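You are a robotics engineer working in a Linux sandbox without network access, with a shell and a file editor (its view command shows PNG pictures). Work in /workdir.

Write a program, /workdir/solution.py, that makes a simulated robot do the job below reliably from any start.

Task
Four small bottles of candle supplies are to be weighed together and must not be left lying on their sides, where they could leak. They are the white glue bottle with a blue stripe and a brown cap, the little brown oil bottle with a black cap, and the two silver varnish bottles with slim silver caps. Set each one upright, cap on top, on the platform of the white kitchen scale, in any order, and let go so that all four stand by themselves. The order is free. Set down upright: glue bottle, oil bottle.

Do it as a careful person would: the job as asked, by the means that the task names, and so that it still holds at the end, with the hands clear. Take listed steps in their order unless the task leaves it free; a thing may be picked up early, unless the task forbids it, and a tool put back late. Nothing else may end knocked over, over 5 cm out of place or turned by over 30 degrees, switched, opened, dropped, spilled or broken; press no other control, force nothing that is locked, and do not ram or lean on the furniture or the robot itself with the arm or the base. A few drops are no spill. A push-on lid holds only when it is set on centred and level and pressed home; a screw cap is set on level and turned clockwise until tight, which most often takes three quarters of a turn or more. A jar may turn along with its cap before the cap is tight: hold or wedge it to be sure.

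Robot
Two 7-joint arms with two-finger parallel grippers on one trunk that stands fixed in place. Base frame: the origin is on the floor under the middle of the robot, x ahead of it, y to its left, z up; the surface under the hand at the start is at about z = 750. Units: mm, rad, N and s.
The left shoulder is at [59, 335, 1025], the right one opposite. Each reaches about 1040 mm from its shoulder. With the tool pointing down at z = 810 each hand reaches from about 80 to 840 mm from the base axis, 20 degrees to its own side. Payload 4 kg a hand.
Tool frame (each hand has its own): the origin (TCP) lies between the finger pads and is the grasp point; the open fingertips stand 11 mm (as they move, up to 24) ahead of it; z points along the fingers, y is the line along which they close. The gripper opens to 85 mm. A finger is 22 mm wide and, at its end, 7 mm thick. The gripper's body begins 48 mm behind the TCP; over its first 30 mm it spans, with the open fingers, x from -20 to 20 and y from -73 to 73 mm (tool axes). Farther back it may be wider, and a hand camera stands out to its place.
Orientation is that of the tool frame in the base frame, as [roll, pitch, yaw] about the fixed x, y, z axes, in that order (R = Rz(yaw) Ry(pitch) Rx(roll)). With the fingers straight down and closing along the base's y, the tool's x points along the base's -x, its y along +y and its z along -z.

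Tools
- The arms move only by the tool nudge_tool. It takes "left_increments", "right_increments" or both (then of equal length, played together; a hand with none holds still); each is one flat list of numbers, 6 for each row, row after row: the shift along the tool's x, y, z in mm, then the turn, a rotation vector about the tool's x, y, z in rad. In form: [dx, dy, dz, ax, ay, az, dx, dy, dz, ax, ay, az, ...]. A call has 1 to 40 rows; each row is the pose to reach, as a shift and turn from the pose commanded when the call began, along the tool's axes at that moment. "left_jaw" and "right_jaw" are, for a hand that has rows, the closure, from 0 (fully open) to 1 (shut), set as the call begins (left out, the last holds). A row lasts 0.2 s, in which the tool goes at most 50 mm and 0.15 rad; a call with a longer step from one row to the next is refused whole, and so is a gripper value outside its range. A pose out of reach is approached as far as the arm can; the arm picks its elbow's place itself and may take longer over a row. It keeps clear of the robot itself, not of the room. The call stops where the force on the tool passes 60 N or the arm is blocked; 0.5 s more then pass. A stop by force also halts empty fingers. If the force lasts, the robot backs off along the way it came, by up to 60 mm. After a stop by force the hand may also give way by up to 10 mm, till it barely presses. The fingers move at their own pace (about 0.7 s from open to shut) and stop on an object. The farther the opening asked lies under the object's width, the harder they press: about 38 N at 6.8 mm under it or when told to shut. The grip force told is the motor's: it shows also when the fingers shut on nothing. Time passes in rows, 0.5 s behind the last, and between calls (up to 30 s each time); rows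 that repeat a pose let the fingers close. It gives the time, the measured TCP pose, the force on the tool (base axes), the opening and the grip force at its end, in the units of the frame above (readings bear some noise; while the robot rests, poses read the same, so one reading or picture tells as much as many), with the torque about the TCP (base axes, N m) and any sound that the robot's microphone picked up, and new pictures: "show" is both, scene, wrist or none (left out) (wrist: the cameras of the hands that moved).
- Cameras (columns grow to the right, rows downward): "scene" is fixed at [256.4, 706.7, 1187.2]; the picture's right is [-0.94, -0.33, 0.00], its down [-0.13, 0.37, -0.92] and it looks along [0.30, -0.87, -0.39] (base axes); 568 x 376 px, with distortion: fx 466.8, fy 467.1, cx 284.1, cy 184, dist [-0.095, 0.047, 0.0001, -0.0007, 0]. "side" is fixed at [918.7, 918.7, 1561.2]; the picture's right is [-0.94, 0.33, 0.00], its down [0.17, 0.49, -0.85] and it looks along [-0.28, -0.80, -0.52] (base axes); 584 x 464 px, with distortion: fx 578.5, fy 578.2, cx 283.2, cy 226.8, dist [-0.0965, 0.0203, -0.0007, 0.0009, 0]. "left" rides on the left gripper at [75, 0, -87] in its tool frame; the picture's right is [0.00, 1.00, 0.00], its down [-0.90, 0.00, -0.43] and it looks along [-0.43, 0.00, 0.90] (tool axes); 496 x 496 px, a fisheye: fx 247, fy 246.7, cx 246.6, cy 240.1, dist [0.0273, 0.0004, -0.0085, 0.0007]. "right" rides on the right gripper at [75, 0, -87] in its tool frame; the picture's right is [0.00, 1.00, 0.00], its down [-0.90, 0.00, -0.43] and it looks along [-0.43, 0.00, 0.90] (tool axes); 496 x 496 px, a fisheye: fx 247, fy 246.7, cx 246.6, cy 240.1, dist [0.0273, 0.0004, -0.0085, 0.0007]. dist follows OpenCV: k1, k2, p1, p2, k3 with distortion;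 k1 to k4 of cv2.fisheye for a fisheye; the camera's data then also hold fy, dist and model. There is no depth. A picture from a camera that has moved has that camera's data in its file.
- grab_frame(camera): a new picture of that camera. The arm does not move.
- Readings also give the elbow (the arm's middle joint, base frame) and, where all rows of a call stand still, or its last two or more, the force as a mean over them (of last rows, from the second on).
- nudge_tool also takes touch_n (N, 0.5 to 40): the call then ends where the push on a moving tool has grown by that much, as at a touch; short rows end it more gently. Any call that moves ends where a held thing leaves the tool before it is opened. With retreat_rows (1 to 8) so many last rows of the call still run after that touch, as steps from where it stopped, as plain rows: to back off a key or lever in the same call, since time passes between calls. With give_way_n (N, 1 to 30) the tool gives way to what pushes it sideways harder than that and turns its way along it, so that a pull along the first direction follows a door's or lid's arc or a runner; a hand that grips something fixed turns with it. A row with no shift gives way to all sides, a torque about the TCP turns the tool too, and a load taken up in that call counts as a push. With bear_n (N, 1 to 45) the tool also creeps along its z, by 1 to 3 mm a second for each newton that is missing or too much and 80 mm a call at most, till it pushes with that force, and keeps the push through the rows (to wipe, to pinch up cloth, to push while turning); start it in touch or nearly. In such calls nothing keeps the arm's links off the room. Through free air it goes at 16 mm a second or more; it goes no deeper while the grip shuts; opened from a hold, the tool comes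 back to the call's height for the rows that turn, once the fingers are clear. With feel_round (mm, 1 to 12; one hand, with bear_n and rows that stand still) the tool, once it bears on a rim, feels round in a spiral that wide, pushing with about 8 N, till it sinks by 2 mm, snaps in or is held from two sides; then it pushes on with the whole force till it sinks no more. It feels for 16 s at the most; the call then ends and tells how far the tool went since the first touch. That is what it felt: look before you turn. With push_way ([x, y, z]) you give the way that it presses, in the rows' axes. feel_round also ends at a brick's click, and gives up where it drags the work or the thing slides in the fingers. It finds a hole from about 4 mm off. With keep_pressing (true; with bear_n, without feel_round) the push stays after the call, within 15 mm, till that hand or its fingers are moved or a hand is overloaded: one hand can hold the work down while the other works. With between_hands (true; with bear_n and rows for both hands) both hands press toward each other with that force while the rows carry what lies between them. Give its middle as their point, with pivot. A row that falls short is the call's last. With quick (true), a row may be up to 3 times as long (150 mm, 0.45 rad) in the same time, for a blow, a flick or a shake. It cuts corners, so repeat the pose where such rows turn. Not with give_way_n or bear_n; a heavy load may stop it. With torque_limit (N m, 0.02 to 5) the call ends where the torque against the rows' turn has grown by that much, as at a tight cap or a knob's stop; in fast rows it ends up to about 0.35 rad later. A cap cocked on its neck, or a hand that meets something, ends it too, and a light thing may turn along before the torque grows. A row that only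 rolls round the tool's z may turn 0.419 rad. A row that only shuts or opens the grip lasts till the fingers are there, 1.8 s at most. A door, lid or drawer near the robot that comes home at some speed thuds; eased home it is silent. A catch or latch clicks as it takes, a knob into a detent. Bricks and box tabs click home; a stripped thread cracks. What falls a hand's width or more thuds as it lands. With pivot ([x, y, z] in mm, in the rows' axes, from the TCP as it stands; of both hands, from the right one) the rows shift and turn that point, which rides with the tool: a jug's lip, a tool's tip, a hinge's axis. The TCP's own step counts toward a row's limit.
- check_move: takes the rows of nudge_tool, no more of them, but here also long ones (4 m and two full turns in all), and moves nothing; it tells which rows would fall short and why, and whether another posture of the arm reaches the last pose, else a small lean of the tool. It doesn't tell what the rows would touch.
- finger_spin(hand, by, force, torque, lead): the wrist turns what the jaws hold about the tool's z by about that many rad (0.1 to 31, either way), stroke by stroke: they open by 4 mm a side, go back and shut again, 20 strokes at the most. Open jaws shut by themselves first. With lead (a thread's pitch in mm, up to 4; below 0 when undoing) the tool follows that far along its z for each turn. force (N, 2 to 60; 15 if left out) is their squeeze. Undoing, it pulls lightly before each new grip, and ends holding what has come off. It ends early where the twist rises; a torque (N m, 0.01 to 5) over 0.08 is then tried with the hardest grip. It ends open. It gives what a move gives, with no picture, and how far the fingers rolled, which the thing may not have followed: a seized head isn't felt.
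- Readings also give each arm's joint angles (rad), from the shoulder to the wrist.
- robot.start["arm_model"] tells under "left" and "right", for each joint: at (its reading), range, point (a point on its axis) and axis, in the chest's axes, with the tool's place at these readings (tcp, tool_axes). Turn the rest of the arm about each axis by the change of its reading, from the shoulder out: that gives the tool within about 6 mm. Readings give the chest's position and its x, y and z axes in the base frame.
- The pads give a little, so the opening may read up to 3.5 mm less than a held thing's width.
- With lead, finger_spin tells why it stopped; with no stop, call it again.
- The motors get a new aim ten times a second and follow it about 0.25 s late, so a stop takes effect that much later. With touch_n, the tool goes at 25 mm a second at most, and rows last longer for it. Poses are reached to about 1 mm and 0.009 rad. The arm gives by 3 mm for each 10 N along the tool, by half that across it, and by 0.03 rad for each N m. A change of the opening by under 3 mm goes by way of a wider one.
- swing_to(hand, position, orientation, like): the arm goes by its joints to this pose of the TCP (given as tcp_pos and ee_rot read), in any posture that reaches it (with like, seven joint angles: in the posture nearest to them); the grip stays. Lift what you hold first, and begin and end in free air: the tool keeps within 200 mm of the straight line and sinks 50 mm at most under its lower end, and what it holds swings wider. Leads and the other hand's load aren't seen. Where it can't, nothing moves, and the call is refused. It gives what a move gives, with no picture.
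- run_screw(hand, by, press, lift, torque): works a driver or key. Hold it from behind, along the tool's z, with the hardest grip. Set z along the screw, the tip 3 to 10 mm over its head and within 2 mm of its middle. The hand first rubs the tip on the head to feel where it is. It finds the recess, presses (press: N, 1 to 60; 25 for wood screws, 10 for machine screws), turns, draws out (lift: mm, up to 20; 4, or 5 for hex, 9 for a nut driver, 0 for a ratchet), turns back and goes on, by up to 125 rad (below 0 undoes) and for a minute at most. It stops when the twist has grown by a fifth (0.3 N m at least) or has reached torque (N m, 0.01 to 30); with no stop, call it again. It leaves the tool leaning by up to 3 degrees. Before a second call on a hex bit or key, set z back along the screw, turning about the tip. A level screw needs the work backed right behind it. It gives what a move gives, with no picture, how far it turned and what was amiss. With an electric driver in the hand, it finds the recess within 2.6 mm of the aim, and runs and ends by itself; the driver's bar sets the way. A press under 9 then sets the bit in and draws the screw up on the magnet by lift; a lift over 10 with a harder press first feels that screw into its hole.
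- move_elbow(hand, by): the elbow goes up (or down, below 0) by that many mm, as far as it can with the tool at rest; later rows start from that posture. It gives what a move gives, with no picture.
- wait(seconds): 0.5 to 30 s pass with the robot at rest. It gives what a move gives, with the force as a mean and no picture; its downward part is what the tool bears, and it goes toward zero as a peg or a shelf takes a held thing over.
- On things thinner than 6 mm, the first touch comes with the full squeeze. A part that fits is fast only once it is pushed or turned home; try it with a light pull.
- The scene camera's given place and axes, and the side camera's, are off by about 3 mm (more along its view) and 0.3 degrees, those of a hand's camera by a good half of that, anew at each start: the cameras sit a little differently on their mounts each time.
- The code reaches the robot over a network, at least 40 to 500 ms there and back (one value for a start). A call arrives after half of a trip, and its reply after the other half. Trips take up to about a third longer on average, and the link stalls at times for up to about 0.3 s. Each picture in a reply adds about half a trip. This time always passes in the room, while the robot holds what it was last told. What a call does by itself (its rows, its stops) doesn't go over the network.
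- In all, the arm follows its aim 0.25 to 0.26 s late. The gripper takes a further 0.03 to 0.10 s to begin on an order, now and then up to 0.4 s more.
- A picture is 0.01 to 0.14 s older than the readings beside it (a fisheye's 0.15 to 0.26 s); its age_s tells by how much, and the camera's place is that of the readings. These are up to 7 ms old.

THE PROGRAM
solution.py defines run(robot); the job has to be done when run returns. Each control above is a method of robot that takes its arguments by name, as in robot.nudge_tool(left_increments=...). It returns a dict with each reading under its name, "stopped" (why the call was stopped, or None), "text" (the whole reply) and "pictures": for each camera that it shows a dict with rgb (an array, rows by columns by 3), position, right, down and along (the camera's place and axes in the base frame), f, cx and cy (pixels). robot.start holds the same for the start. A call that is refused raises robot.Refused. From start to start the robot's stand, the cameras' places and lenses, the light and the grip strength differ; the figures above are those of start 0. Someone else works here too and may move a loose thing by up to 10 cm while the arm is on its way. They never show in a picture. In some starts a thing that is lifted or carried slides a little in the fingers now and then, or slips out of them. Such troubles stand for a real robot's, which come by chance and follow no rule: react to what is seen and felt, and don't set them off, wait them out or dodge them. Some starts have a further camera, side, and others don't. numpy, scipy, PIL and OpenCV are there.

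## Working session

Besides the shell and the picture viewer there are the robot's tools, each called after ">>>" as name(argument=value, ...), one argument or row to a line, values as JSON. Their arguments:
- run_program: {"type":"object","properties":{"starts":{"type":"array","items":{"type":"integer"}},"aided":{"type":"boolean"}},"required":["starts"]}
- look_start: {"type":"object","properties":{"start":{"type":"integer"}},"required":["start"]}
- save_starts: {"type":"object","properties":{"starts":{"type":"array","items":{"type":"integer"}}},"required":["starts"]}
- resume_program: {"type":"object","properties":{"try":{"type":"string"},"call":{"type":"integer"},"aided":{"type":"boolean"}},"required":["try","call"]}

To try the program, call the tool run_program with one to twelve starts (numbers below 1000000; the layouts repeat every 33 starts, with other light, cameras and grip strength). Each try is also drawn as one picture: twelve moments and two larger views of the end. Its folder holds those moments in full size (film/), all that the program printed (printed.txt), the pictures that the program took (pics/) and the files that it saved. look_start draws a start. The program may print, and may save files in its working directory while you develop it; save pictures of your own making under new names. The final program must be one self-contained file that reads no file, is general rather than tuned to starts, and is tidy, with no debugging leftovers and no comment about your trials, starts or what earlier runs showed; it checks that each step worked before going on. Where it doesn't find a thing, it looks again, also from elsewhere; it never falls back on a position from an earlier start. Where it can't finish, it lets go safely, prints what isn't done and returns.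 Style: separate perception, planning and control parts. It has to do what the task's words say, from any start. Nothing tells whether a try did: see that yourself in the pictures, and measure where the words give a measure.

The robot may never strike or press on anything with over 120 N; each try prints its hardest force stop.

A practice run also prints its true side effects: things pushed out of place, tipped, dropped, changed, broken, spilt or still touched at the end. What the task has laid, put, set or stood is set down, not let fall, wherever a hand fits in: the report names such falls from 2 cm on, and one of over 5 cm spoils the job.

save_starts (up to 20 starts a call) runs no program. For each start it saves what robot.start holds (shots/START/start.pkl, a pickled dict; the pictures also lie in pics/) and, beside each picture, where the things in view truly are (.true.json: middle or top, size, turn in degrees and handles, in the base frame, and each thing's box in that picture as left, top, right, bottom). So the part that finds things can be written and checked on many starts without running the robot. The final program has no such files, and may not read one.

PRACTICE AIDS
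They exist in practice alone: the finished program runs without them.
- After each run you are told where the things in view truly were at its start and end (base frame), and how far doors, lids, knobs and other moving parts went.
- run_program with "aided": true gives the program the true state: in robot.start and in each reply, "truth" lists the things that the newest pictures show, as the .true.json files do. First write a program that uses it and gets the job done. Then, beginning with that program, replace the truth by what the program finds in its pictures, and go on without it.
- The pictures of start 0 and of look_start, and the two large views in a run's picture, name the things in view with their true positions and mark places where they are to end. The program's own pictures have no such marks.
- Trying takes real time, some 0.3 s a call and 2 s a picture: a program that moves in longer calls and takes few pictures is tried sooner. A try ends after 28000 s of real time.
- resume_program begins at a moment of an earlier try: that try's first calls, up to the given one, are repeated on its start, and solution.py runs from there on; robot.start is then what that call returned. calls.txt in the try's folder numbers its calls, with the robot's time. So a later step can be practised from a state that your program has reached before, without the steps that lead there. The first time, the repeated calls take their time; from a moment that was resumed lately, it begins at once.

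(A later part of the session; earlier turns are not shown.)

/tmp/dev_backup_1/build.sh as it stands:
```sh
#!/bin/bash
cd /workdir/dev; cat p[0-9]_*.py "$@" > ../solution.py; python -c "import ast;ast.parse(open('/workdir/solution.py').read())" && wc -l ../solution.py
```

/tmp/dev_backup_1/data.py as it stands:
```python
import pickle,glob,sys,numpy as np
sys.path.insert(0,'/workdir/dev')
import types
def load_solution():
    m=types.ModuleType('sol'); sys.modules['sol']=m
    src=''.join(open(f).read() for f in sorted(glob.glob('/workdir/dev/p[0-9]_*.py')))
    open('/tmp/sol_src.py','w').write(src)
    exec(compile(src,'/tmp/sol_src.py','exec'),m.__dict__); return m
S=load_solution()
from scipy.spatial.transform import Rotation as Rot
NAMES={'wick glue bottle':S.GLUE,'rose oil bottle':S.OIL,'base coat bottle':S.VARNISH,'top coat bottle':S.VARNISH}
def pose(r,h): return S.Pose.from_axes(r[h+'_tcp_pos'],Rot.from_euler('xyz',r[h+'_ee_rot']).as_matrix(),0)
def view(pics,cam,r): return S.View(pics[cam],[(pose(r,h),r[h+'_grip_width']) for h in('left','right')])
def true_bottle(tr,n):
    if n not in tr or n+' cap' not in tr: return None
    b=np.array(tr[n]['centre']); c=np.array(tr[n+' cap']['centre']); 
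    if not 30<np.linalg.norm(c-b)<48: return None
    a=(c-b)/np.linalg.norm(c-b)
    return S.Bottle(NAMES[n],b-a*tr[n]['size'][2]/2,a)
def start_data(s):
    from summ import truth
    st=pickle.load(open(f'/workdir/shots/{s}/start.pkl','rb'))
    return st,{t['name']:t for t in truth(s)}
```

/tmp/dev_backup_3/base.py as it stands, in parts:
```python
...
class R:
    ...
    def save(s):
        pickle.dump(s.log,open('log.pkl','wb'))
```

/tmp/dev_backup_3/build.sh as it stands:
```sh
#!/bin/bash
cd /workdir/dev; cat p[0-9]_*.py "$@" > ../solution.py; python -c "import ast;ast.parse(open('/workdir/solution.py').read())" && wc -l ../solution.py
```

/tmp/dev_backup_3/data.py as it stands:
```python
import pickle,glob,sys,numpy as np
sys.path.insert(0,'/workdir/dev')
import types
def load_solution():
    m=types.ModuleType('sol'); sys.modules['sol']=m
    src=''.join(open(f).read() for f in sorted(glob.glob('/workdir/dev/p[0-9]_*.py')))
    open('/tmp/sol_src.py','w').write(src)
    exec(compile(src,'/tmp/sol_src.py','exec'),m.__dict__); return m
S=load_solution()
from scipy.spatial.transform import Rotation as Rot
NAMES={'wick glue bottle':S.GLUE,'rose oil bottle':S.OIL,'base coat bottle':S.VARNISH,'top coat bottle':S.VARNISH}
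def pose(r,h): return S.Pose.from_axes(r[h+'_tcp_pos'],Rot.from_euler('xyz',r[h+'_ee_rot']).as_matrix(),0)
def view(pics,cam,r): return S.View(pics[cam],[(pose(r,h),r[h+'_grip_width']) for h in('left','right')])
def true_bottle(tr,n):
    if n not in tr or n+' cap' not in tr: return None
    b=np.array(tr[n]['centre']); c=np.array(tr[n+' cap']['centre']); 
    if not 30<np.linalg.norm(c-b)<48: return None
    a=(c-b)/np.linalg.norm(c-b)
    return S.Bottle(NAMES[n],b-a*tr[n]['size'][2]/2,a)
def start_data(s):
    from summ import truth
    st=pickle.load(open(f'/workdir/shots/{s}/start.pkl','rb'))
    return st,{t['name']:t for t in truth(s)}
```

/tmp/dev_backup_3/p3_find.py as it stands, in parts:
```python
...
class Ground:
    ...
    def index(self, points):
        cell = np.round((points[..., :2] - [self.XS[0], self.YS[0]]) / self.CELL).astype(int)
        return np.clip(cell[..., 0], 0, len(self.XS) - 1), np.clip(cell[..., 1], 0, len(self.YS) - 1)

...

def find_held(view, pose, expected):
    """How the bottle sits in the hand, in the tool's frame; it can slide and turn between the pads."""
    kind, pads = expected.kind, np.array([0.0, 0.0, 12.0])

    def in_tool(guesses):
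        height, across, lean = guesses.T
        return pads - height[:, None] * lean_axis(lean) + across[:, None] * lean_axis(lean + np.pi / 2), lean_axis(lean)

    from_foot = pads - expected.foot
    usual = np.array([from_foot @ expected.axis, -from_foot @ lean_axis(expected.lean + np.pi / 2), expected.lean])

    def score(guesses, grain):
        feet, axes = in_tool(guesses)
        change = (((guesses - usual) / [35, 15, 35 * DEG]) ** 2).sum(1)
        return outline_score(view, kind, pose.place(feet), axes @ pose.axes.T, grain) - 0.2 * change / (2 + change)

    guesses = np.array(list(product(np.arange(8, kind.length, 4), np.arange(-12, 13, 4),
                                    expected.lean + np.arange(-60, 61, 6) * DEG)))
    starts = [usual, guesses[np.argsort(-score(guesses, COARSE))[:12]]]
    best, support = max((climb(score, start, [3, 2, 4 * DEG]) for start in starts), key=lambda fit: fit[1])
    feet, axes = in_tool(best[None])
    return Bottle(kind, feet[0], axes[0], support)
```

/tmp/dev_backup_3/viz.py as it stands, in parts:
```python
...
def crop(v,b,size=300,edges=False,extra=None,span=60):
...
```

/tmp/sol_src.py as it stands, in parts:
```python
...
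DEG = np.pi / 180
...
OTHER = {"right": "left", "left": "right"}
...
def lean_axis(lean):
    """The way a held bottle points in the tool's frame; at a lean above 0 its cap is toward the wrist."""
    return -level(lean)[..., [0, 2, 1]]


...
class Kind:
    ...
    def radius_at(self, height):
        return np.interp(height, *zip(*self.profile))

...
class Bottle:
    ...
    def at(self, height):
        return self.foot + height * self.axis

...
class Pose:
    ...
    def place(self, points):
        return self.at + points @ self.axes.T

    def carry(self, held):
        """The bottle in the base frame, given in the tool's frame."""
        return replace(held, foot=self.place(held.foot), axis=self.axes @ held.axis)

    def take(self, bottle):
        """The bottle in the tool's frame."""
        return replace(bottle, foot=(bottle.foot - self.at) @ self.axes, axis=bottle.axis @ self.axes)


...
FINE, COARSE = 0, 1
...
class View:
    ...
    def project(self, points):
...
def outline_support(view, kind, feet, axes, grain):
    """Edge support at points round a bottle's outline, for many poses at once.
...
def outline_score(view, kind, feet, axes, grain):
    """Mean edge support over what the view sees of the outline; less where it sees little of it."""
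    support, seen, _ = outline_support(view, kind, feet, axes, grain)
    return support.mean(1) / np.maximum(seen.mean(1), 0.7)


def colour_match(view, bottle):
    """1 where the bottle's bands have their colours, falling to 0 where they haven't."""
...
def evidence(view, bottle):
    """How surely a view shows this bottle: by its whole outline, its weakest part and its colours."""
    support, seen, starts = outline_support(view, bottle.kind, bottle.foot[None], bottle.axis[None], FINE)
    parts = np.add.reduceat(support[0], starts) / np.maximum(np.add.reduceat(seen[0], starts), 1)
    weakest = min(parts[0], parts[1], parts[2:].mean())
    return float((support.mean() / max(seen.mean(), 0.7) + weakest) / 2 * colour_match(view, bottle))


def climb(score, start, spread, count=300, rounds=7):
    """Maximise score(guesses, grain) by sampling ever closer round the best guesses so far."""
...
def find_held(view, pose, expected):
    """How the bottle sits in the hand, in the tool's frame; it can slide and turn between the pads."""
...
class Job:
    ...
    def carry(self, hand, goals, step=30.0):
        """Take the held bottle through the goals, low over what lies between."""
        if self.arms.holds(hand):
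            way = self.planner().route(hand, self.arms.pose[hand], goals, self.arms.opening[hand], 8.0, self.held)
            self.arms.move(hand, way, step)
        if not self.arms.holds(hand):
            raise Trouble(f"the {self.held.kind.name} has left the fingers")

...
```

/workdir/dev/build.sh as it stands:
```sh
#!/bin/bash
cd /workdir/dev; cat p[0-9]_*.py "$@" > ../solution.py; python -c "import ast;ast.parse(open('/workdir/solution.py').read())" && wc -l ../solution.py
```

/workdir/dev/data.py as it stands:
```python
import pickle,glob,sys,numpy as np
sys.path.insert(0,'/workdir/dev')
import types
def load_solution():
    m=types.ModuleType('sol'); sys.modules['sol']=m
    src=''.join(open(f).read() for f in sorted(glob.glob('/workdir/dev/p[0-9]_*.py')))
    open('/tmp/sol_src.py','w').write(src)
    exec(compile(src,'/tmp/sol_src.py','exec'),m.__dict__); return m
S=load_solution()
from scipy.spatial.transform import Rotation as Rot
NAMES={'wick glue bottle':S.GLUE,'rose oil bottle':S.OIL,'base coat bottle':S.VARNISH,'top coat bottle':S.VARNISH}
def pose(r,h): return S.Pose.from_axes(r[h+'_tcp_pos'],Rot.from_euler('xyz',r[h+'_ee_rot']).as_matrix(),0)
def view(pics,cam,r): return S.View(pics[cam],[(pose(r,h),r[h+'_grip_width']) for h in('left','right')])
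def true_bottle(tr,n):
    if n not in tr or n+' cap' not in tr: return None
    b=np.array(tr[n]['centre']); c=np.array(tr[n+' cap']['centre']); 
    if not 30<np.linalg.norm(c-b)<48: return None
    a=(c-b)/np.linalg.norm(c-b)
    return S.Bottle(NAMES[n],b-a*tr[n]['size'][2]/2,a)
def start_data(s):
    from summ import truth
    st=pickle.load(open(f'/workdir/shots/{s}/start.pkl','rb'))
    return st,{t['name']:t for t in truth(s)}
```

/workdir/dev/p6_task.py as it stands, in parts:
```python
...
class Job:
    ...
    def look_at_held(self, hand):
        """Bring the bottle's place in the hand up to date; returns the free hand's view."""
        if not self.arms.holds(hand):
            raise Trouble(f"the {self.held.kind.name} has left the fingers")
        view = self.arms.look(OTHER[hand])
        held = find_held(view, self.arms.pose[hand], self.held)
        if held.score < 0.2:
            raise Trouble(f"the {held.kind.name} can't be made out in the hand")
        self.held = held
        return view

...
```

View /tmp/s7117.png

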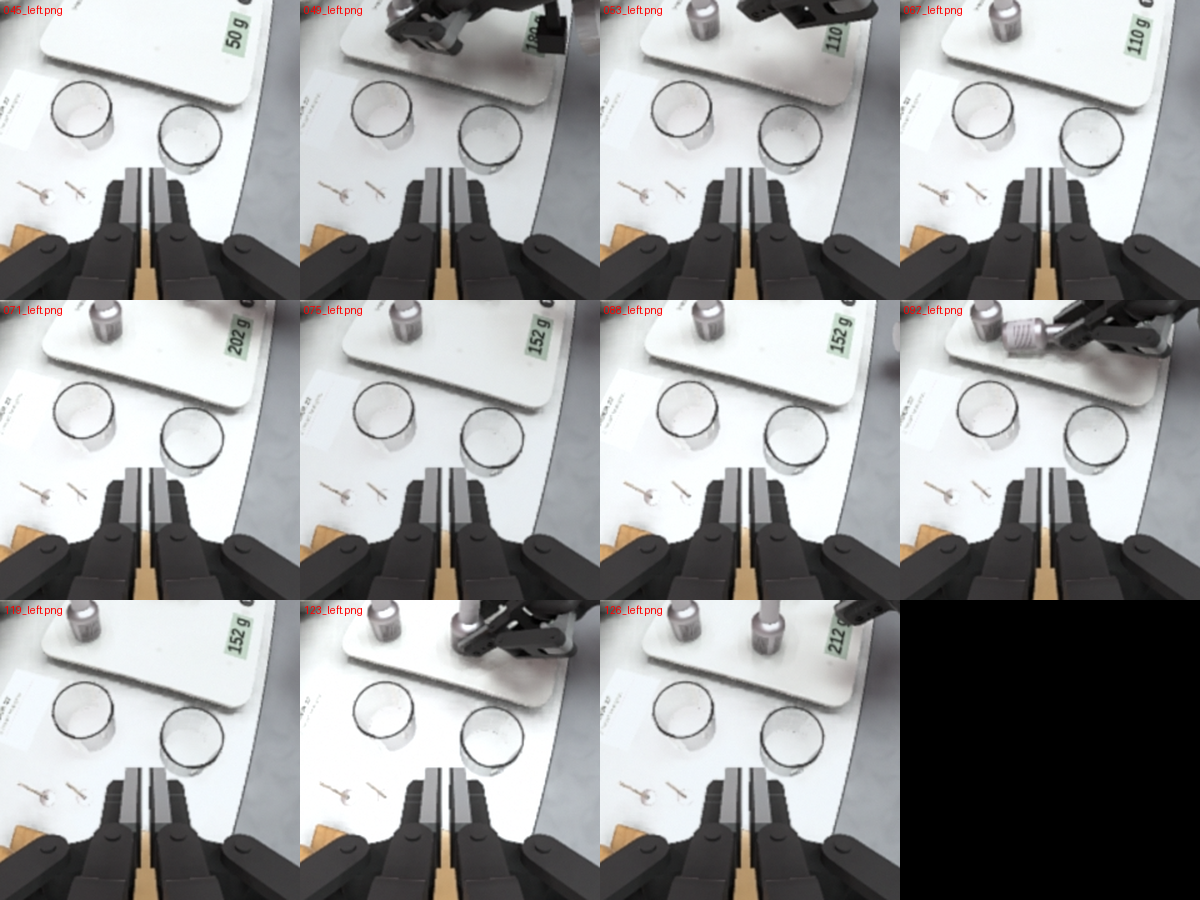

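```bash
cd /workdir && python - <<'E'
from PIL import Image
d='runs/035_start7117/pics/'
S=Image.new('RGB',(1000,400))
for i,n in enumerate(('088','092')):
    S.paste(Image.open(d+n+'_left.png').convert('RGB').crop((150,40,470,296)).resize((500,400),Image.LANCZOS),(500*i,0))
S.save('/tmp/s2.png')
E
sed -n 62,80p runs/035_start7117/calls.txt | tr '\n' ';'; echo; grep -h 'held w' runs/0{1,2,3}*/printed.txt | awk '{w=substr($3,2)+0; if($4=="varn" && w<25) print}' | cut -c1-90 | head -20; grep -h 'held w' runs/0{1,2,3}*/printed.txt | wc -l
```

```text
62 148.6 s nudge_tool;63 149.7 s nudge_tool;64 155.2 s nudge_tool;65 157.9 s nudge_tool;66 158.1 s grab_frame;67 163.0 s nudge_tool;68 166.2 s nudge_tool;69 166.4 s grab_frame;70 172.3 s nudge_tool;71 173.8 s nudge_tool;72 175.6 s nudge_tool;73 177.1 s nudge_tool;74 179.1 s nudge_tool;75 184.2 s nudge_tool;76 188.9 s nudge_tool;77 189.1 s grab_frame;78 189.4 s grab_frame;79 192.6 s nudge_tool;80 194.9 s nudge_tool;
  90 held w17.0 varn 0.47 [636  25 789] tilt 2 err [0 0 1] 0.8 true tilt 3
  93 held w17.0 varn 0.60 [805  65 765] tilt 3 err [ 0 -1 -3] 3.7 true tilt 1
  66 held w17.2 varn 0.52 [592  27 789] tilt 3 err [1 1 1] 1.6 true tilt 2
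  69 held w17.2 varn 0.55 [758  66 769] tilt 0 err [0 0 1] 1.2 true tilt 1
  78 held w16.5 varn 0.57 [697  39 814] tilt 72 err [4 2 1] 1.1 true tilt 72
469
```

View /tmp/s2.png

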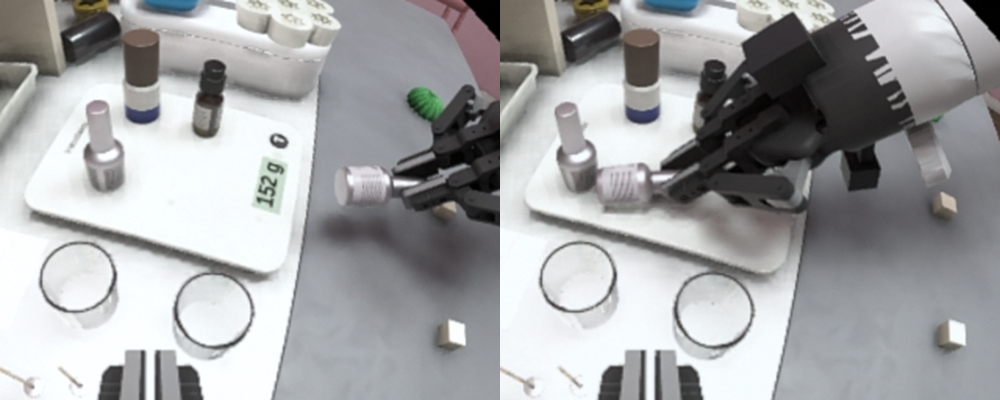

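```bash
cd /workdir && cp solution.py /tmp/solution_24of24.py && cat dev/ev_held2.py | cut -c1-220 | head -50; dev/build.sh tail.py
```

```text
from ev_flip import *
from dataclasses import replace
V2=replace(S.VARNISH,rings=(S.VARNISH.rings[0],S.VARNISH.rings[-1]))
def one(path):
    out=[]
    for e in pickle.load(open(path,'rb')):
        if e[1]=='look_at_held' and e[6][0].startswith('v'):
            cam=list(e[2])[0]; p=pose(e[3],S.OTHER[cam]); v=view(e[2],cam,e[3])
            ts=[t for t in(true_bottle(e[4],n) for n in('base coat bottle','top coat bottle')) if t is not None and np.linalg.norm(t.middle-p.at)<45]
            if not ts: continue
            t=ts[0]; row=[]
            for k in(S.VARNISH,V2):
                b=p.carry(S.find_held(v,p,S.Bottle(k,e[6][1],e[6][2])))
                row+=[b.score,(b.foot-t.foot)[2],np.degrees(b.lean*0+p.take(b).lean-p.take(t).lean)]
            out.append(row)
    return out
if __name__=='__main__':
    with Pool(2) as P: R=np.array(sum(P.map(one,sorted(glob.glob('/workdir/runs/01[0-9]*/log.pkl')),1),[]))
    np.set_printoptions(precision=2,suppress=True); print(len(R)); print('mean',R.mean(0)); print('sd',R.std(0)); print('min',R.min(0)); print('max',R.max(0))
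1403 ../solution.py
```

>>> run_program(
  starts=[7117,111],
  aided=true,
)

```text
start 7117: the program ran to its end; ended at 343 s after 134 calls; force stops 0; side effects: none; picture: runs/036_start7117/film.png
truly, at the start (base frame, mm): wick glue bottle middle [604.0, -273.0, 766.0], turned -135.0 degrees; kitchen scale pan top [843.0, 25.0, 768.0], turned -90.0 degrees; rose oil bottle middle [550.0, 42.0, 762.0], turned 11.0 degrees; top coat bottle middle [550.0, 211.0, 765.0], turned -90.0 degrees; base coat bottle middle [548.0, -108.0, 765.0], turned -14.0 degrees; base coat bottle cap middle [548.0, -148.0, 766.0], turned -14.0 degrees; green wax cactus middle [550.0, -220.0, 764.0], turned -90.0 degrees; top coat bottle cap middle [550.0, 171.0, 766.0], turned -90.0 degrees; soy wax cube middle [549.0, 103.0, 759.0], turned -86.0 degrees; soy wax cube middle [550.0, -40.0, 759.0], turned -90.0 degrees
truly, at the end (base frame, mm): wick glue bottle middle [869.0, -19.0, 789.0], turned -34.0 degrees; kitchen scale pan top [843.0, 25.0, 768.0], turned -90.0 degrees; rose oil bottle middle [809.0, -18.0, 793.0], turned 35.0 degrees; top coat bottle middle [811.0, 66.0, 788.0], turned -1.0 degrees; base coat bottle middle [869.0, 65.0, 788.0], turned 11.0 degrees; seven-cup succulent mould middle [761.0, -163.0, 836.0], turned -80.0 degrees; green wax cactus middle [550.0, -220.0, 764.0], turned -90.0 degrees; soy wax cube middle [549.0, 103.0, 759.0], turned -86.0 degrees; round candle glass middle [760.0, 160.0, 773.0], turned -90.0 degrees; tool case lid middle [823.0, -175.0, 815.0], turned to -0.0 degrees (shut 0.0, open 100.0); top coat bottle cap middle [811.0, 66.0, 828.0], turned -1.0 degrees; soy wax cube middle [550.0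, 282.0, 759.0], turned -90.0 degrees; tabbed wick middle [800.0, 215.0, 785.0], turned -90.0 degrees; soy wax cube middle [550.0, -40.0, 759.0], turned -90.0 degrees; kitchen scale tare button middle [739.0, -30.0, 769.0], slid to -0.0 (shut 0.0, open 2.0); rose oil bottle cap middle [809.0, -18.0, 830.0], turned 35.0 degrees
truly, parts that move: kitchen scale tare button slides from 0 (shut) to 2 (open) mm: -0 at the start, -0 to -0 on the way, -0 at the end; tool case lid turns from 0 (shut) to 100 (open) degrees: -0 at the start, -0 to -0 on the way, -0 at the end

start 111: the program ran to its end; ended at 192 s after 82 calls; force stops 0; side effects: none; picture: runs/036_start111/film.png
truly, at the start (base frame, mm): wick glue bottle middle [554.0, -273.0, 766.0], turned -135.0 degrees; kitchen scale pan top [793.0, 25.0, 768.0], turned -90.0 degrees; rose oil bottle middle [500.0, 42.0, 762.0], turned 11.0 degrees; top coat bottle middle [500.0, 211.0, 765.0], turned -90.0 degrees; base coat bottle middle [498.0, -108.0, 765.0], turned -14.0 degrees; base coat bottle cap middle [498.0, -148.0, 766.0], turned -14.0 degrees; green wax cactus middle [500.0, -220.0, 764.0], turned -90.0 degrees; soy wax cube middle [500.0, -40.0, 759.0], turned -90.0 degrees; rose oil bottle cap middle [505.0, 5.0, 761.0], turned 11.0 degrees; seven-cup succulent mould middle [711.0, -163.0, 836.0], turned -80.0 degrees; wick glue bottle cap middle [584.0, -303.0, 766.0], turned -135.0 degrees; top coat bottle cap middle [500.0, 171.0, 766.0], turned -90.0 degrees; soy wax cube middle [499.0, 103.0, 759.0], turned -86.0 degrees; soy wax cube middle [500.0, 282.0, 759.0], turned -90.0 degrees; kitchen scale tare button middle [689.0, -30.0, 769.0], slid to -0.0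 (shut 0.0, open 2.0); tool case lid middle [773.0, -175.0, 815.0], turned to -0.0 degrees (shut 0.0, open 100.0)
truly, at the end (base frame, mm): wick glue bottle middle [821.0, -15.0, 789.0], turned -32.0 degrees; kitchen scale pan top [793.0, 25.0, 768.0], turned -90.0 degrees; rose oil bottle middle [762.0, -17.0, 793.0], turned 37.0 degrees; top coat bottle middle [761.0, 69.0, 788.0], turned 22.0 degrees; base coat bottle middle [823.0, 67.0, 788.0], turned 11.0 degrees; seven-cup succulent mould middle [711.0, -163.0, 836.0], turned -80.0 degrees; tool case lid middle [773.0, -175.0, 815.0], turned to -0.0 degrees (shut 0.0, open 100.0); round candle glass middle [710.0, 160.0, 773.0], turned -90.0 degrees; top coat bottle cap middle [761.0, 69.0, 828.0], turned 22.0 degrees; tabbed wick middle [750.0, 215.0, 785.0], turned -90.0 degrees; grey-green wax slab middle [828.0, -155.0, 837.0], turned -90.0 degrees; blue silicone tub middle [828.0, -155.0, 838.0], turned -90.0 degrees; white tool case middle [773.0, -175.0, 778.0], turned -90.0 degrees; rose oil bottle cap middle [762.0, -17.0, 830.0], turned 37.0 degrees; tabbed wick middle [782.0, 227.0, 785.0], turned -90.0 degrees; kitchen scale tare button middle [689.0, -30.0, 769.0], slid to -0.0 (shut 0.0, open 2.0)
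truly, parts that move: kitchen scale tare button slides from 0 (shut) to 2 (open) mm: -0 at the start, -0 to -0 on the way, -0 at the end; tool case lid turns from 0 (shut) to 100 (open) degrees: -0 at the start, -0 to -0 on the way, -0 at the end
```

```bash
cd /workdir && cp /tmp/solution_24of24.py solution.py; grep -h -B2 -A1 'Looking again' runs/036_*/printed.txt | cut -c1-140
```

```text
  60 close varn 0.65 [549 232 765] tilt 90 err [-1  0  1] 1.4 true tilt 88
  66 held w16.5 varn 0.55 [698  43 801] tilt 66 err [2 3 6] 8.3 true tilt 59
Looking again, since the varnish bottle sits too far askew in the hand.
  78 survey t=182 scale [843.  23. 768.] -0.4 [('o', 0.93, 'S', 808, -19), ('g', 0.93, 'S', 869, -20), ('v', 0.76, 'S', 868, 63), ('v', 0.6,
--
  88 held w30.2 varn 0.59 [637  27 792] tilt 1 err [-1  1  2] 1.4 true tilt 0
  91 held w29.9 varn 0.52 [827  62 730] tilt 9 err [ 15  -3 -37] 8.8 true tilt 0
Looking again, since nothing took the varnish bottle's weight.
  108 survey t=266 scale [843.  23. 768.] -0.3 [('o', 0.92, 'S', 808, -19), ('g', 0.92, 'S', 869, -20), ('v', 0.74, 'S', 868, 63), ('v', 0.5
```

```bash
cd /workdir && cat dev/ev_flip.py | cut -c1-200 | head -14; cat > dev/ev_held3.py <<'E'
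from ev_flip import *
import inspect,sys
NAMES={'g':['wick glue bottle'],'o':['rose oil bottle'],'v':['base coat bottle','top coat bottle']}
K={k.name[0]:k for k in S.KINDS}
def cases(path):
    for e in pickle.load(open(path,'rb')):
        if e[1]=='look_at_held' and e[6]:
            cam=list(e[2])[0]; hand=S.OTHER[cam]; p=pose(e[3],hand); k=e[6][0][0]
            ts=[t for t in(true_bottle(e[4],n) for n in NAMES[k]) if t is not None and min(np.linalg.norm(t.at(h)-p.place(np.array([0,0,12.]))) for h in range(0,80,5))<25]
            yield e,cam,hand,p,S.Bottle(K[k],e[6][1],e[6][2]),(ts[0] if ts else None)
def fit(v,p,exp,w):
    return S.find_held(v,p,exp) if len(inspect.signature(S.find_held).parameters)==3 else S.find_held(v,p,w,exp)
def one(path):
    out=[]
    for e,cam,hand,p,exp,t in cases(path):
        w=e[3][hand+'_grip_width']; h=fit(view(e[2],cam,e[3]),p,exp,w); b=p.carry(h)
        if t is None: out.append((path[14:-8],e[0],exp.kind.name[0],w,b.score,None,None,b.tilt/S.DEG,None)); continue
        out.append((path[14:-8],e[0],exp.kind.name[0],w,b.score,np.linalg.norm(b.foot-t.foot),np.degrees(np.arccos(np.clip(b.axis@t.axis,-1,1))),b.tilt/S.DEG,t.tilt/S.DEG))
    return out
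if __name__=='__main__':
    with Pool(2) as P: R=sum(P.map(one,sorted(glob.glob('/workdir/runs/0[1-9][0-9]*/log.pkl')),1),[])
    T=[r for r in R if r[5] is not None]; A=np.array([r[4:7] for r in T])
    print(len(R),len(T),'median',np.median(A,0).round(2),'p1/p99',np.percentile(A[:,0],1).round(2),np.percentile(A[:,1:],99,axis=0).round(1))
    for r in R:
        if r[4]<.35 or (r[5] is None and r[7]>6) or (r[5] is not None and (r[5]>8 or r[6]>5 or r[8]>15)): print(*[round(float(x),2) if isinstance(x,(float,np.floating)) else x for x in r])
E
cd dev && time python ev_held3.py
```

```text
import os; os.environ['OMP_NUM_THREADS']=os.environ['OPENBLAS_NUM_THREADS']='1'
import pickle, sys, glob, numpy as np, cv2
from data import *
from multiprocessing import Pool
cv2.setNumThreads(1)
def groups(log):
    i=0
    while i<len(log):
        if log[i][1]=='look_with_both' and i+3<len(log) and all(e[1]=='look_with_both' for e in log[i:i+4]):
            j=i
            while j<len(log) and log[j][1]=='look_with_both': j+=1
            yield 'survey',log[i:i+4]; i=j
        elif log[i][1]=='look_closely': yield 'close',log[i:i+1]; i+=1
        else: i+=1
545 464 median [0.66 2.58 1.26] p1/p99 0.46 [11.5 21.2]
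010_start16 19 g 2.8 0.15 None None 168.88 None
010_start16 23 g 2.8 0.0 None None 108.39 None
010_start16 37 v 2.8 0.35 None None 173.64 None
010_start16 41 v 2.8 0.0 None None 100.86 None
010_start16 55 o 2.8 0.23 None None 163.96 None
010_start16 59 o 2.8 0.0 None None 106.08 None
010_start16 63 o 2.8 0.0 None None 110.4 None
010_start16 77 v 2.8 0.23 None None 171.3 None
010_start16 81 v 2.8 0.0 None None 102.58 None
011_start18 19 g 2.8 0.18 None None 76.27 None
011_start18 23 g 2.8 0.0 None None 95.46 None
011_start18 37 v 2.8 0.05 None None 106.81 None
011_start18 41 v 2.8 0.0 None None 89.72 None
011_start18 55 o 2.8 0.08 None None 78.17 None
011_start18 59 o 2.8 0.0 None None 91.66 None
011_start18 73 v 2.8 0.0 None None 84.98 None
011_start18 77 v 2.8 0.0 None None 83.87 None
011_start19 19 g 2.8 0.06 None None 99.48 None
011_start19 23 g 2.8 0.0 None None 93.68 None
011_start19 37 v 2.8 0.23 None None 84.36 None
011_start19 41 v 2.8 0.0 None None 88.45 None
011_start19 55 o 2.8 0.06 None None 92.75 None
011_start19 59 o 2.8 0.07 None None 94.4 None
011_start19 73 v 2.8 0.0 None None 90.09 None
011_start19 77 v 2.8 0.03 None None 84.17 None
011_start20 19 g 4.9 0.35 None None 96.34 None
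011_start20 23 g 4.9 0.0 None None 104.54 None
011_start20 37 v 4.9 0.27 None None 79.58 None
011_start20 41 v 4.9 0.0 None None 88.53 None
011_start20 55 o 4.9 0.02 None None 91.19 None
011_start20 59 o 4.9 0.1 None None 90.98 None
011_start20 73 v 4.9 0.0 None None 79.98 None
011_start20 77 v 4.9 0.16 None None 43.33 None
011_start21 19 g 2.8 0.2 None None 73.18 None
011_start21 23 g 2.8 0.0 None None 102.46 None
011_start21 37 v 2.8 0.22 None None 89.29 None
011_start21 41 v 2.8 0.0 None None 87.63 None
011_start21 55 o 2.8 0.04 None None 92.0 None
011_start21 59 o 2.8 0.04 None None 92.52 None
011_start21 73 v 2.8 0.0 None None 85.09 None
011_start21 77 v 2.8 0.0 None None 82.45 None
011_start22 19 g 3.8 0.08 None None 92.85 None
011_start22 23 g 3.8 0.0 None None 97.65 None
011_start22 37 v 3.8 0.0 None None 90.32 None
011_start22 41 v 3.8 0.0 None None 92.25 None
011_start22 72 o 3.8 0.07 None None 93.6 None
011_start22 76 o 3.8 0.2 None None 98.93 None
011_start22 116 v 3.8 0.0 None None 80.21 None
011_start22 120 v 3.8 0.0 None None 71.36 None
011_start9 19 g 3.4 0.02 None None 95.08 None
011_start9 23 g 3.4 0.0 None None 84.46 None
011_start9 37 v 3.4 0.0 None None 79.92 None
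011_start9 41 v 3.4 0.0 None None 76.61 None
011_start9 55 o 3.4 0.03 None None 106.32 None
011_start9 59 o 3.4 0.11 None None 95.69 None
011_start9 73 v 3.4 0.0 None None 90.21 None
011_start9 77 v 3.4 0.06 None None 85.63 None
014_start44 20 g 32.6 0.77 8.79 0.91 0.48 1.36
030_start67 28 v 33.0 0.47 11.42 20.11 8.83 17.58
030_start67 31 v 32.5 0.51 9.14 17.74 9.95 20.63
030_start67 34 v 32.2 0.53 9.44 16.48 1.83 16.21
030_start67 63 v 33.3 0.55 14.36 24.45 11.09 20.77
030_start67 66 v 33.3 0.75 9.04 20.93 9.08 24.17
030_start67 69 v 33.3 0.7 9.14 20.23 2.64 20.73
030_start68 45 v 31.8 0.55 5.33 7.9 3.17 6.03
030_start68 48 v 31.8 0.57 4.11 5.1 5.04 7.31
030_start68 51 v 31.3 0.52 4.43 5.47 0.6 5.28
030_start68 80 v 32.1 0.52 10.54 17.27 9.01 12.99
030_start68 83 v 32.1 0.79 7.07 12.47 8.95 17.06
030_start68 86 v 32.1 0.77 6.93 12.18 1.35 11.98
030_start69 28 v 34.3 0.49 11.67 23.74 11.8 19.57
030_start69 31 v 34.3 0.55 12.67 20.5 20.38 23.46
030_start69 34 v 34.3 0.52 8.65 20.2 4.36 21.3
030_start69 37 v 32.6 0.59 8.89 15.42 1.97 15.36
030_start69 40 v 32.6 0.52 8.18 14.87 0.62 15.02
030_start69 69 v 32.6 0.5 9.38 16.54 8.47 13.4
030_start69 72 v 32.6 0.76 7.2 12.57 8.52 16.39
030_start69 75 v 32.6 0.74 8.57 13.51 0.33 13.4
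030_start69 78 v 32.6 0.75 7.85 13.12 0.3 13.4
030_start69 81 v 32.6 0.75 8.17 13.61 0.27 13.4
030_start69 104 v 34.9 0.52 12.35 25.29 12.53 20.92
030_start69 107 v 34.9 0.69 9.47 22.62 14.67 26.56
030_start69 110 v 34.9 0.66 9.14 21.64 1.53 21.48
031_start71 78 v 16.5 0.57 4.69 1.12 72.38 72.62
036_start7117 66 v 16.5 0.55 7.27 8.28 66.42 58.45
036_start7117 91 v 29.9 0.52 40.4 8.81 8.81 0.0
real	0m48.251s
user	1m23.753s
sys	0m7.133s
```

```bash
cd /workdir/dev && sed -i "s#runs/0\[1-9\]\[0-9\]\*/log.pkl')),1)#runs/0[1-9][0-9]*/log.pkl')),1)#; s#sorted(glob.glob('/workdir/runs/0\[1-9\]\[0-9\]\*/log.pkl'))#[f for f in sorted(glob.glob('/workdir/runs/0[1-9][0-9]*/log.pkl')) if f[14:17] not in('010','011','030')]#" ev_held3.py && cat > show_held.py <<'E'
from ev_held3 import *
ims=[]
for e,cam,hand,p,exp,t in cases('/workdir/runs/036_start7117/log.pkl'):
    if e[0] in(88,91):
        v=view(e[2],cam,e[3]); h=fit(v,p,exp,e[3][hand+'_grip_width']); b=p.carry(h)
        im=cv2.resize(e[2][cam]['rgb'],None,fx=3,fy=3,interpolation=cv2.INTER_CUBIC)
        for q,c in((b,(255,0,0)),(t,(0,255,0))):
            for u in v.project(np.array([q.at(z) for z in(0,20,40,60,79)])): cv2.circle(im,tuple((u*3+1).astype(int).tolist()),3,c,-1)
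            s=[S.outline_score(v,q.kind,q.foot[None],q.axis[None],g)[0] for g in(0,1)]
            sup,seen,_=S.outline_support(v,q.kind,q.foot[None],q.axis[None],0)
            tt=p.take(q); pads=np.array([0,0,12.])-tt.foot
            print(e[0],c,np.round(s,2),'seen',seen.mean().round(2),'h %.0f across %.0f lean %.0f'%(pads@tt.axis,-pads@S.lean_axis(tt.lean+np.pi/2),tt.lean/S.DEG),'evid %.2f'%S.evidence(v,q),'col %.2f'%S.colour_match(v,q))
        c=(v.project(t.middle)*3).astype(int); ims.append(cv2.getRectSubPix(im,(420,380),(float(c[0]),float(c[1]))))
cv2.imwrite('/tmp/h.png',np.hstack(ims)[...,::-1])
E
python show_held.py; grep -n ' 9[0-9] \| 8[0-9] \|^Look\|^While' ../runs/036_start7117/printed.txt | cut -c1-120 | tail -8
```

```text
88 (255, 0, 0) [0.6  0.34] seen 0.83 h 29 across -2 lean 46 evid 0.57 col 1.00
88 (0, 255, 0) [0.38 0.32] seen 0.81 h 31 across -4 lean 45 evid 0.33 col 1.00
91 (255, 0, 0) [0.61 0.4 ] seen 0.62 h 68 across -10 lean 54 evid 0.13 col 0.32
91 (0, 255, 0) [0.25 0.23] seen 0.57 h 28 across -5 lean 45 evid 0.00 col 0.00
20:Looking again, since the varnish bottle sits too far askew in the hand.
22:  80 grasp varn left lean 45 yaw -23 roll 0 h 26 w 31 open 57 put yaw -10 True
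23:  82 close varn 0.82 [523  31 750] tilt 0 err [ 0 -1  0] 0.0 true tilt 0
24:  88 held w30.2 varn 0.59 [637  27 792] tilt 1 err [-1  1  2] 1.4 true tilt 0
25:  91 held w29.9 varn 0.52 [827  62 730] tilt 9 err [ 15  -3 -37] 8.8 true tilt 0
26:Looking again, since nothing took the varnish bottle's weight.
28:  110 grasp varn left lean 45 yaw 90 roll 0 h 26 w 31 open 57 put yaw -10 True
29:  112 close varn 0.74 [631  26 765] tilt 90 err [1 0 1] 1.7 true tilt 88
```

View /tmp/h.png

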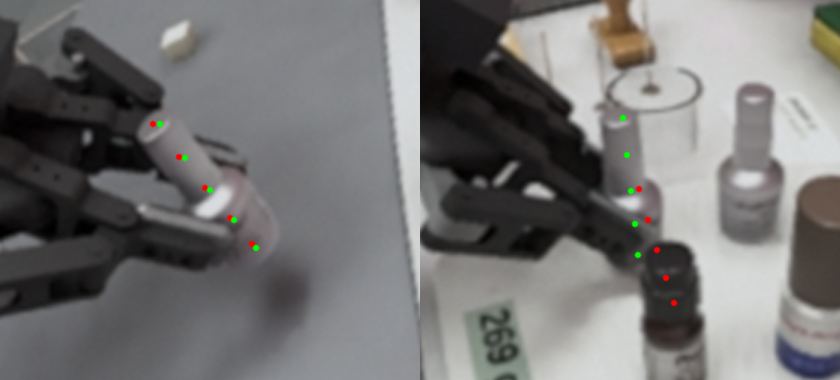

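```bash
cd /workdir && python - <<'E'
p='dev/p3_find.py'; s=open(p).read()
old=s[s.index('def find_held('):]
new='''def find_held(view, pose, opening, expected):
    """How the bottle sits in the hand, in the tool's frame; it can slide and turn between the pads.

    The fingers' opening tells which part of the bottle they may be on.
    """
    kind, pads = expected.kind, np.array([0.0, 0.0, 12.0])

    def in_tool(guesses):
        height, across, lean = guesses.T
        return pads - height[:, None] * lean_axis(lean) + across[:, None] * lean_axis(lean + np.pi / 2), lean_axis(lean)

    from_foot = pads - expected.foot
    usual = np.array([from_foot @ expected.axis, -from_foot @ lean_axis(expected.lean + np.pi / 2), expected.lean])

    def score(guesses, grain):
        feet, axes = in_tool(guesses)
        change = (((guesses - usual) / [35, 15, 35 * DEG]) ** 2).sum(1)
        narrowest = 2 * kind.radius_at(guesses[:, 0])
        widest = 2 * kind.radius_at(guesses[:, :1] + np.linspace(-20, 20, 9)).max(1)
        misfit = abs(opening - np.clip(opening, narrowest - 5, widest + 5))
        support = outline_score(view, kind, pose.place(feet), axes @ pose.axes.T, grain)
        return support - 0.2 * change / (2 + change) - 0.06 * misfit

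    guesses = np.array(list(product(np.arange(8, kind.length + 8, 4), np.arange(-12, 13, 4),
                                    expected.lean + np.arange(-114, 115, 6) * DEG)))
    starts = [usual, guesses[np.argsort(-score(guesses, COARSE))[:12]]]
    best, support = max((climb(score, start, [3, 2, 4 * DEG]) for start in starts), key=lambda fit: fit[1])
    feet, axes = in_tool(best[None])
    return Bottle(kind, feet[0], axes[0], support)
'''
s=s.replace(old,new); open(p,'w').write(s)
p='dev/p6_task.py'; s=open(p).read()
s=s.replace("find_held(view, self.arms.pose[hand], self.held)","find_held(view, self.arms.pose[hand], self.arms.opening[hand], self.held)"); open(p,'w').write(s)
E
cat > dev/t36.py <<'E'
from ev_held3 import *
import json
from PIL import Image
for e,cam,hand,p,exp,t in cases('/workdir/runs/036_start7117/log.pkl'):
    if e[0]==66:
        pic=dict(e[2][cam]); f='/workdir/runs/035_start7117/pics/088_left'
        pic['rgb']=np.array(Image.open(f+'.png').convert('RGB')); j=json.load(open(f+'.json'))
        print('cam shift',np.round(np.array(j['position'])-pic['position'],1))
        for k in('position','right','down','along'): pic[k]=np.array(j[k])
        b=p.carry(fit(view({cam:pic},cam,e[3]),p,exp,16.5)); print('035 case: score %.2f tilt %.0f'%(b.score,b.tilt/S.DEG),np.round(b.foot))
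E
cd dev; echo old; python t36.py; ./build.sh; echo new; python t36.py; time python ev_held3.py
```

```text
old
cam shift [-0.1  1.4  0.1]
035 case: score 0.41 tilt 81 [694.  41. 808.]
1351 ../solution.py
new
cam shift [-0.1  1.4  0.1]
035 case: score 0.41 tilt 81 [694.  41. 808.]
394 370 median [0.66 2.54 1.22] p1/p99 0.48 [6.8 3.7]
014_start44 20 g 32.6 0.77 8.79 0.91 0.48 1.36
031_start71 78 v 16.5 0.57 4.78 1.11 72.48 72.62
036_start7117 66 v 16.5 0.55 7.24 8.16 66.29 58.45
real	0m40.264s
user	1m11.651s
sys	0m5.049s
```

```bash
cd /workdir/dev && grep -n 'S *=\|import\|exec' data.py | head -8; mkdir -p /tmp/oldp && cp p3_find.py /tmp/oldp/new_p3.py && cp /tmp/dev_backup_3/p3_find.py p3_find.py && ./build.sh && python t36.py; cp /tmp/oldp/new_p3.py p3_find.py && ./build.sh && python t36.py
```

```text
1:import pickle,glob,sys,numpy as np
3:import types
8:    exec(compile(src,'/tmp/sol_src.py','exec'),m.__dict__); return m
9:S=load_solution()
10:from scipy.spatial.transform import Rotation as Rot
11:NAMES={'wick glue bottle':S.GLUE,'rose oil bottle':S.OIL,'base coat bottle':S.VARNISH,'top coat bottle':S.VARNISH}
21:    from summ import truth
1344 ../solution.py
cam shift [-0.1  1.4  0.1]
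035 case: score 0.32 tilt 4 [637.  23. 809.]
1351 ../solution.py
cam shift [-0.1  1.4  0.1]
035 case: score 0.41 tilt 81 [694.  41. 808.]
```

```bash
cd /workdir && dev/build.sh && awk 'length>120' solution.py; grep -cE 'truth|pickle|dev tail' solution.py; tail -4 solution.py; rm -rf /tmp/dev_backup_4; cp -r dev /tmp/dev_backup_4
```

```text
1351 ../solution.py
0


def run(robot):
    Job(robot).run()
```

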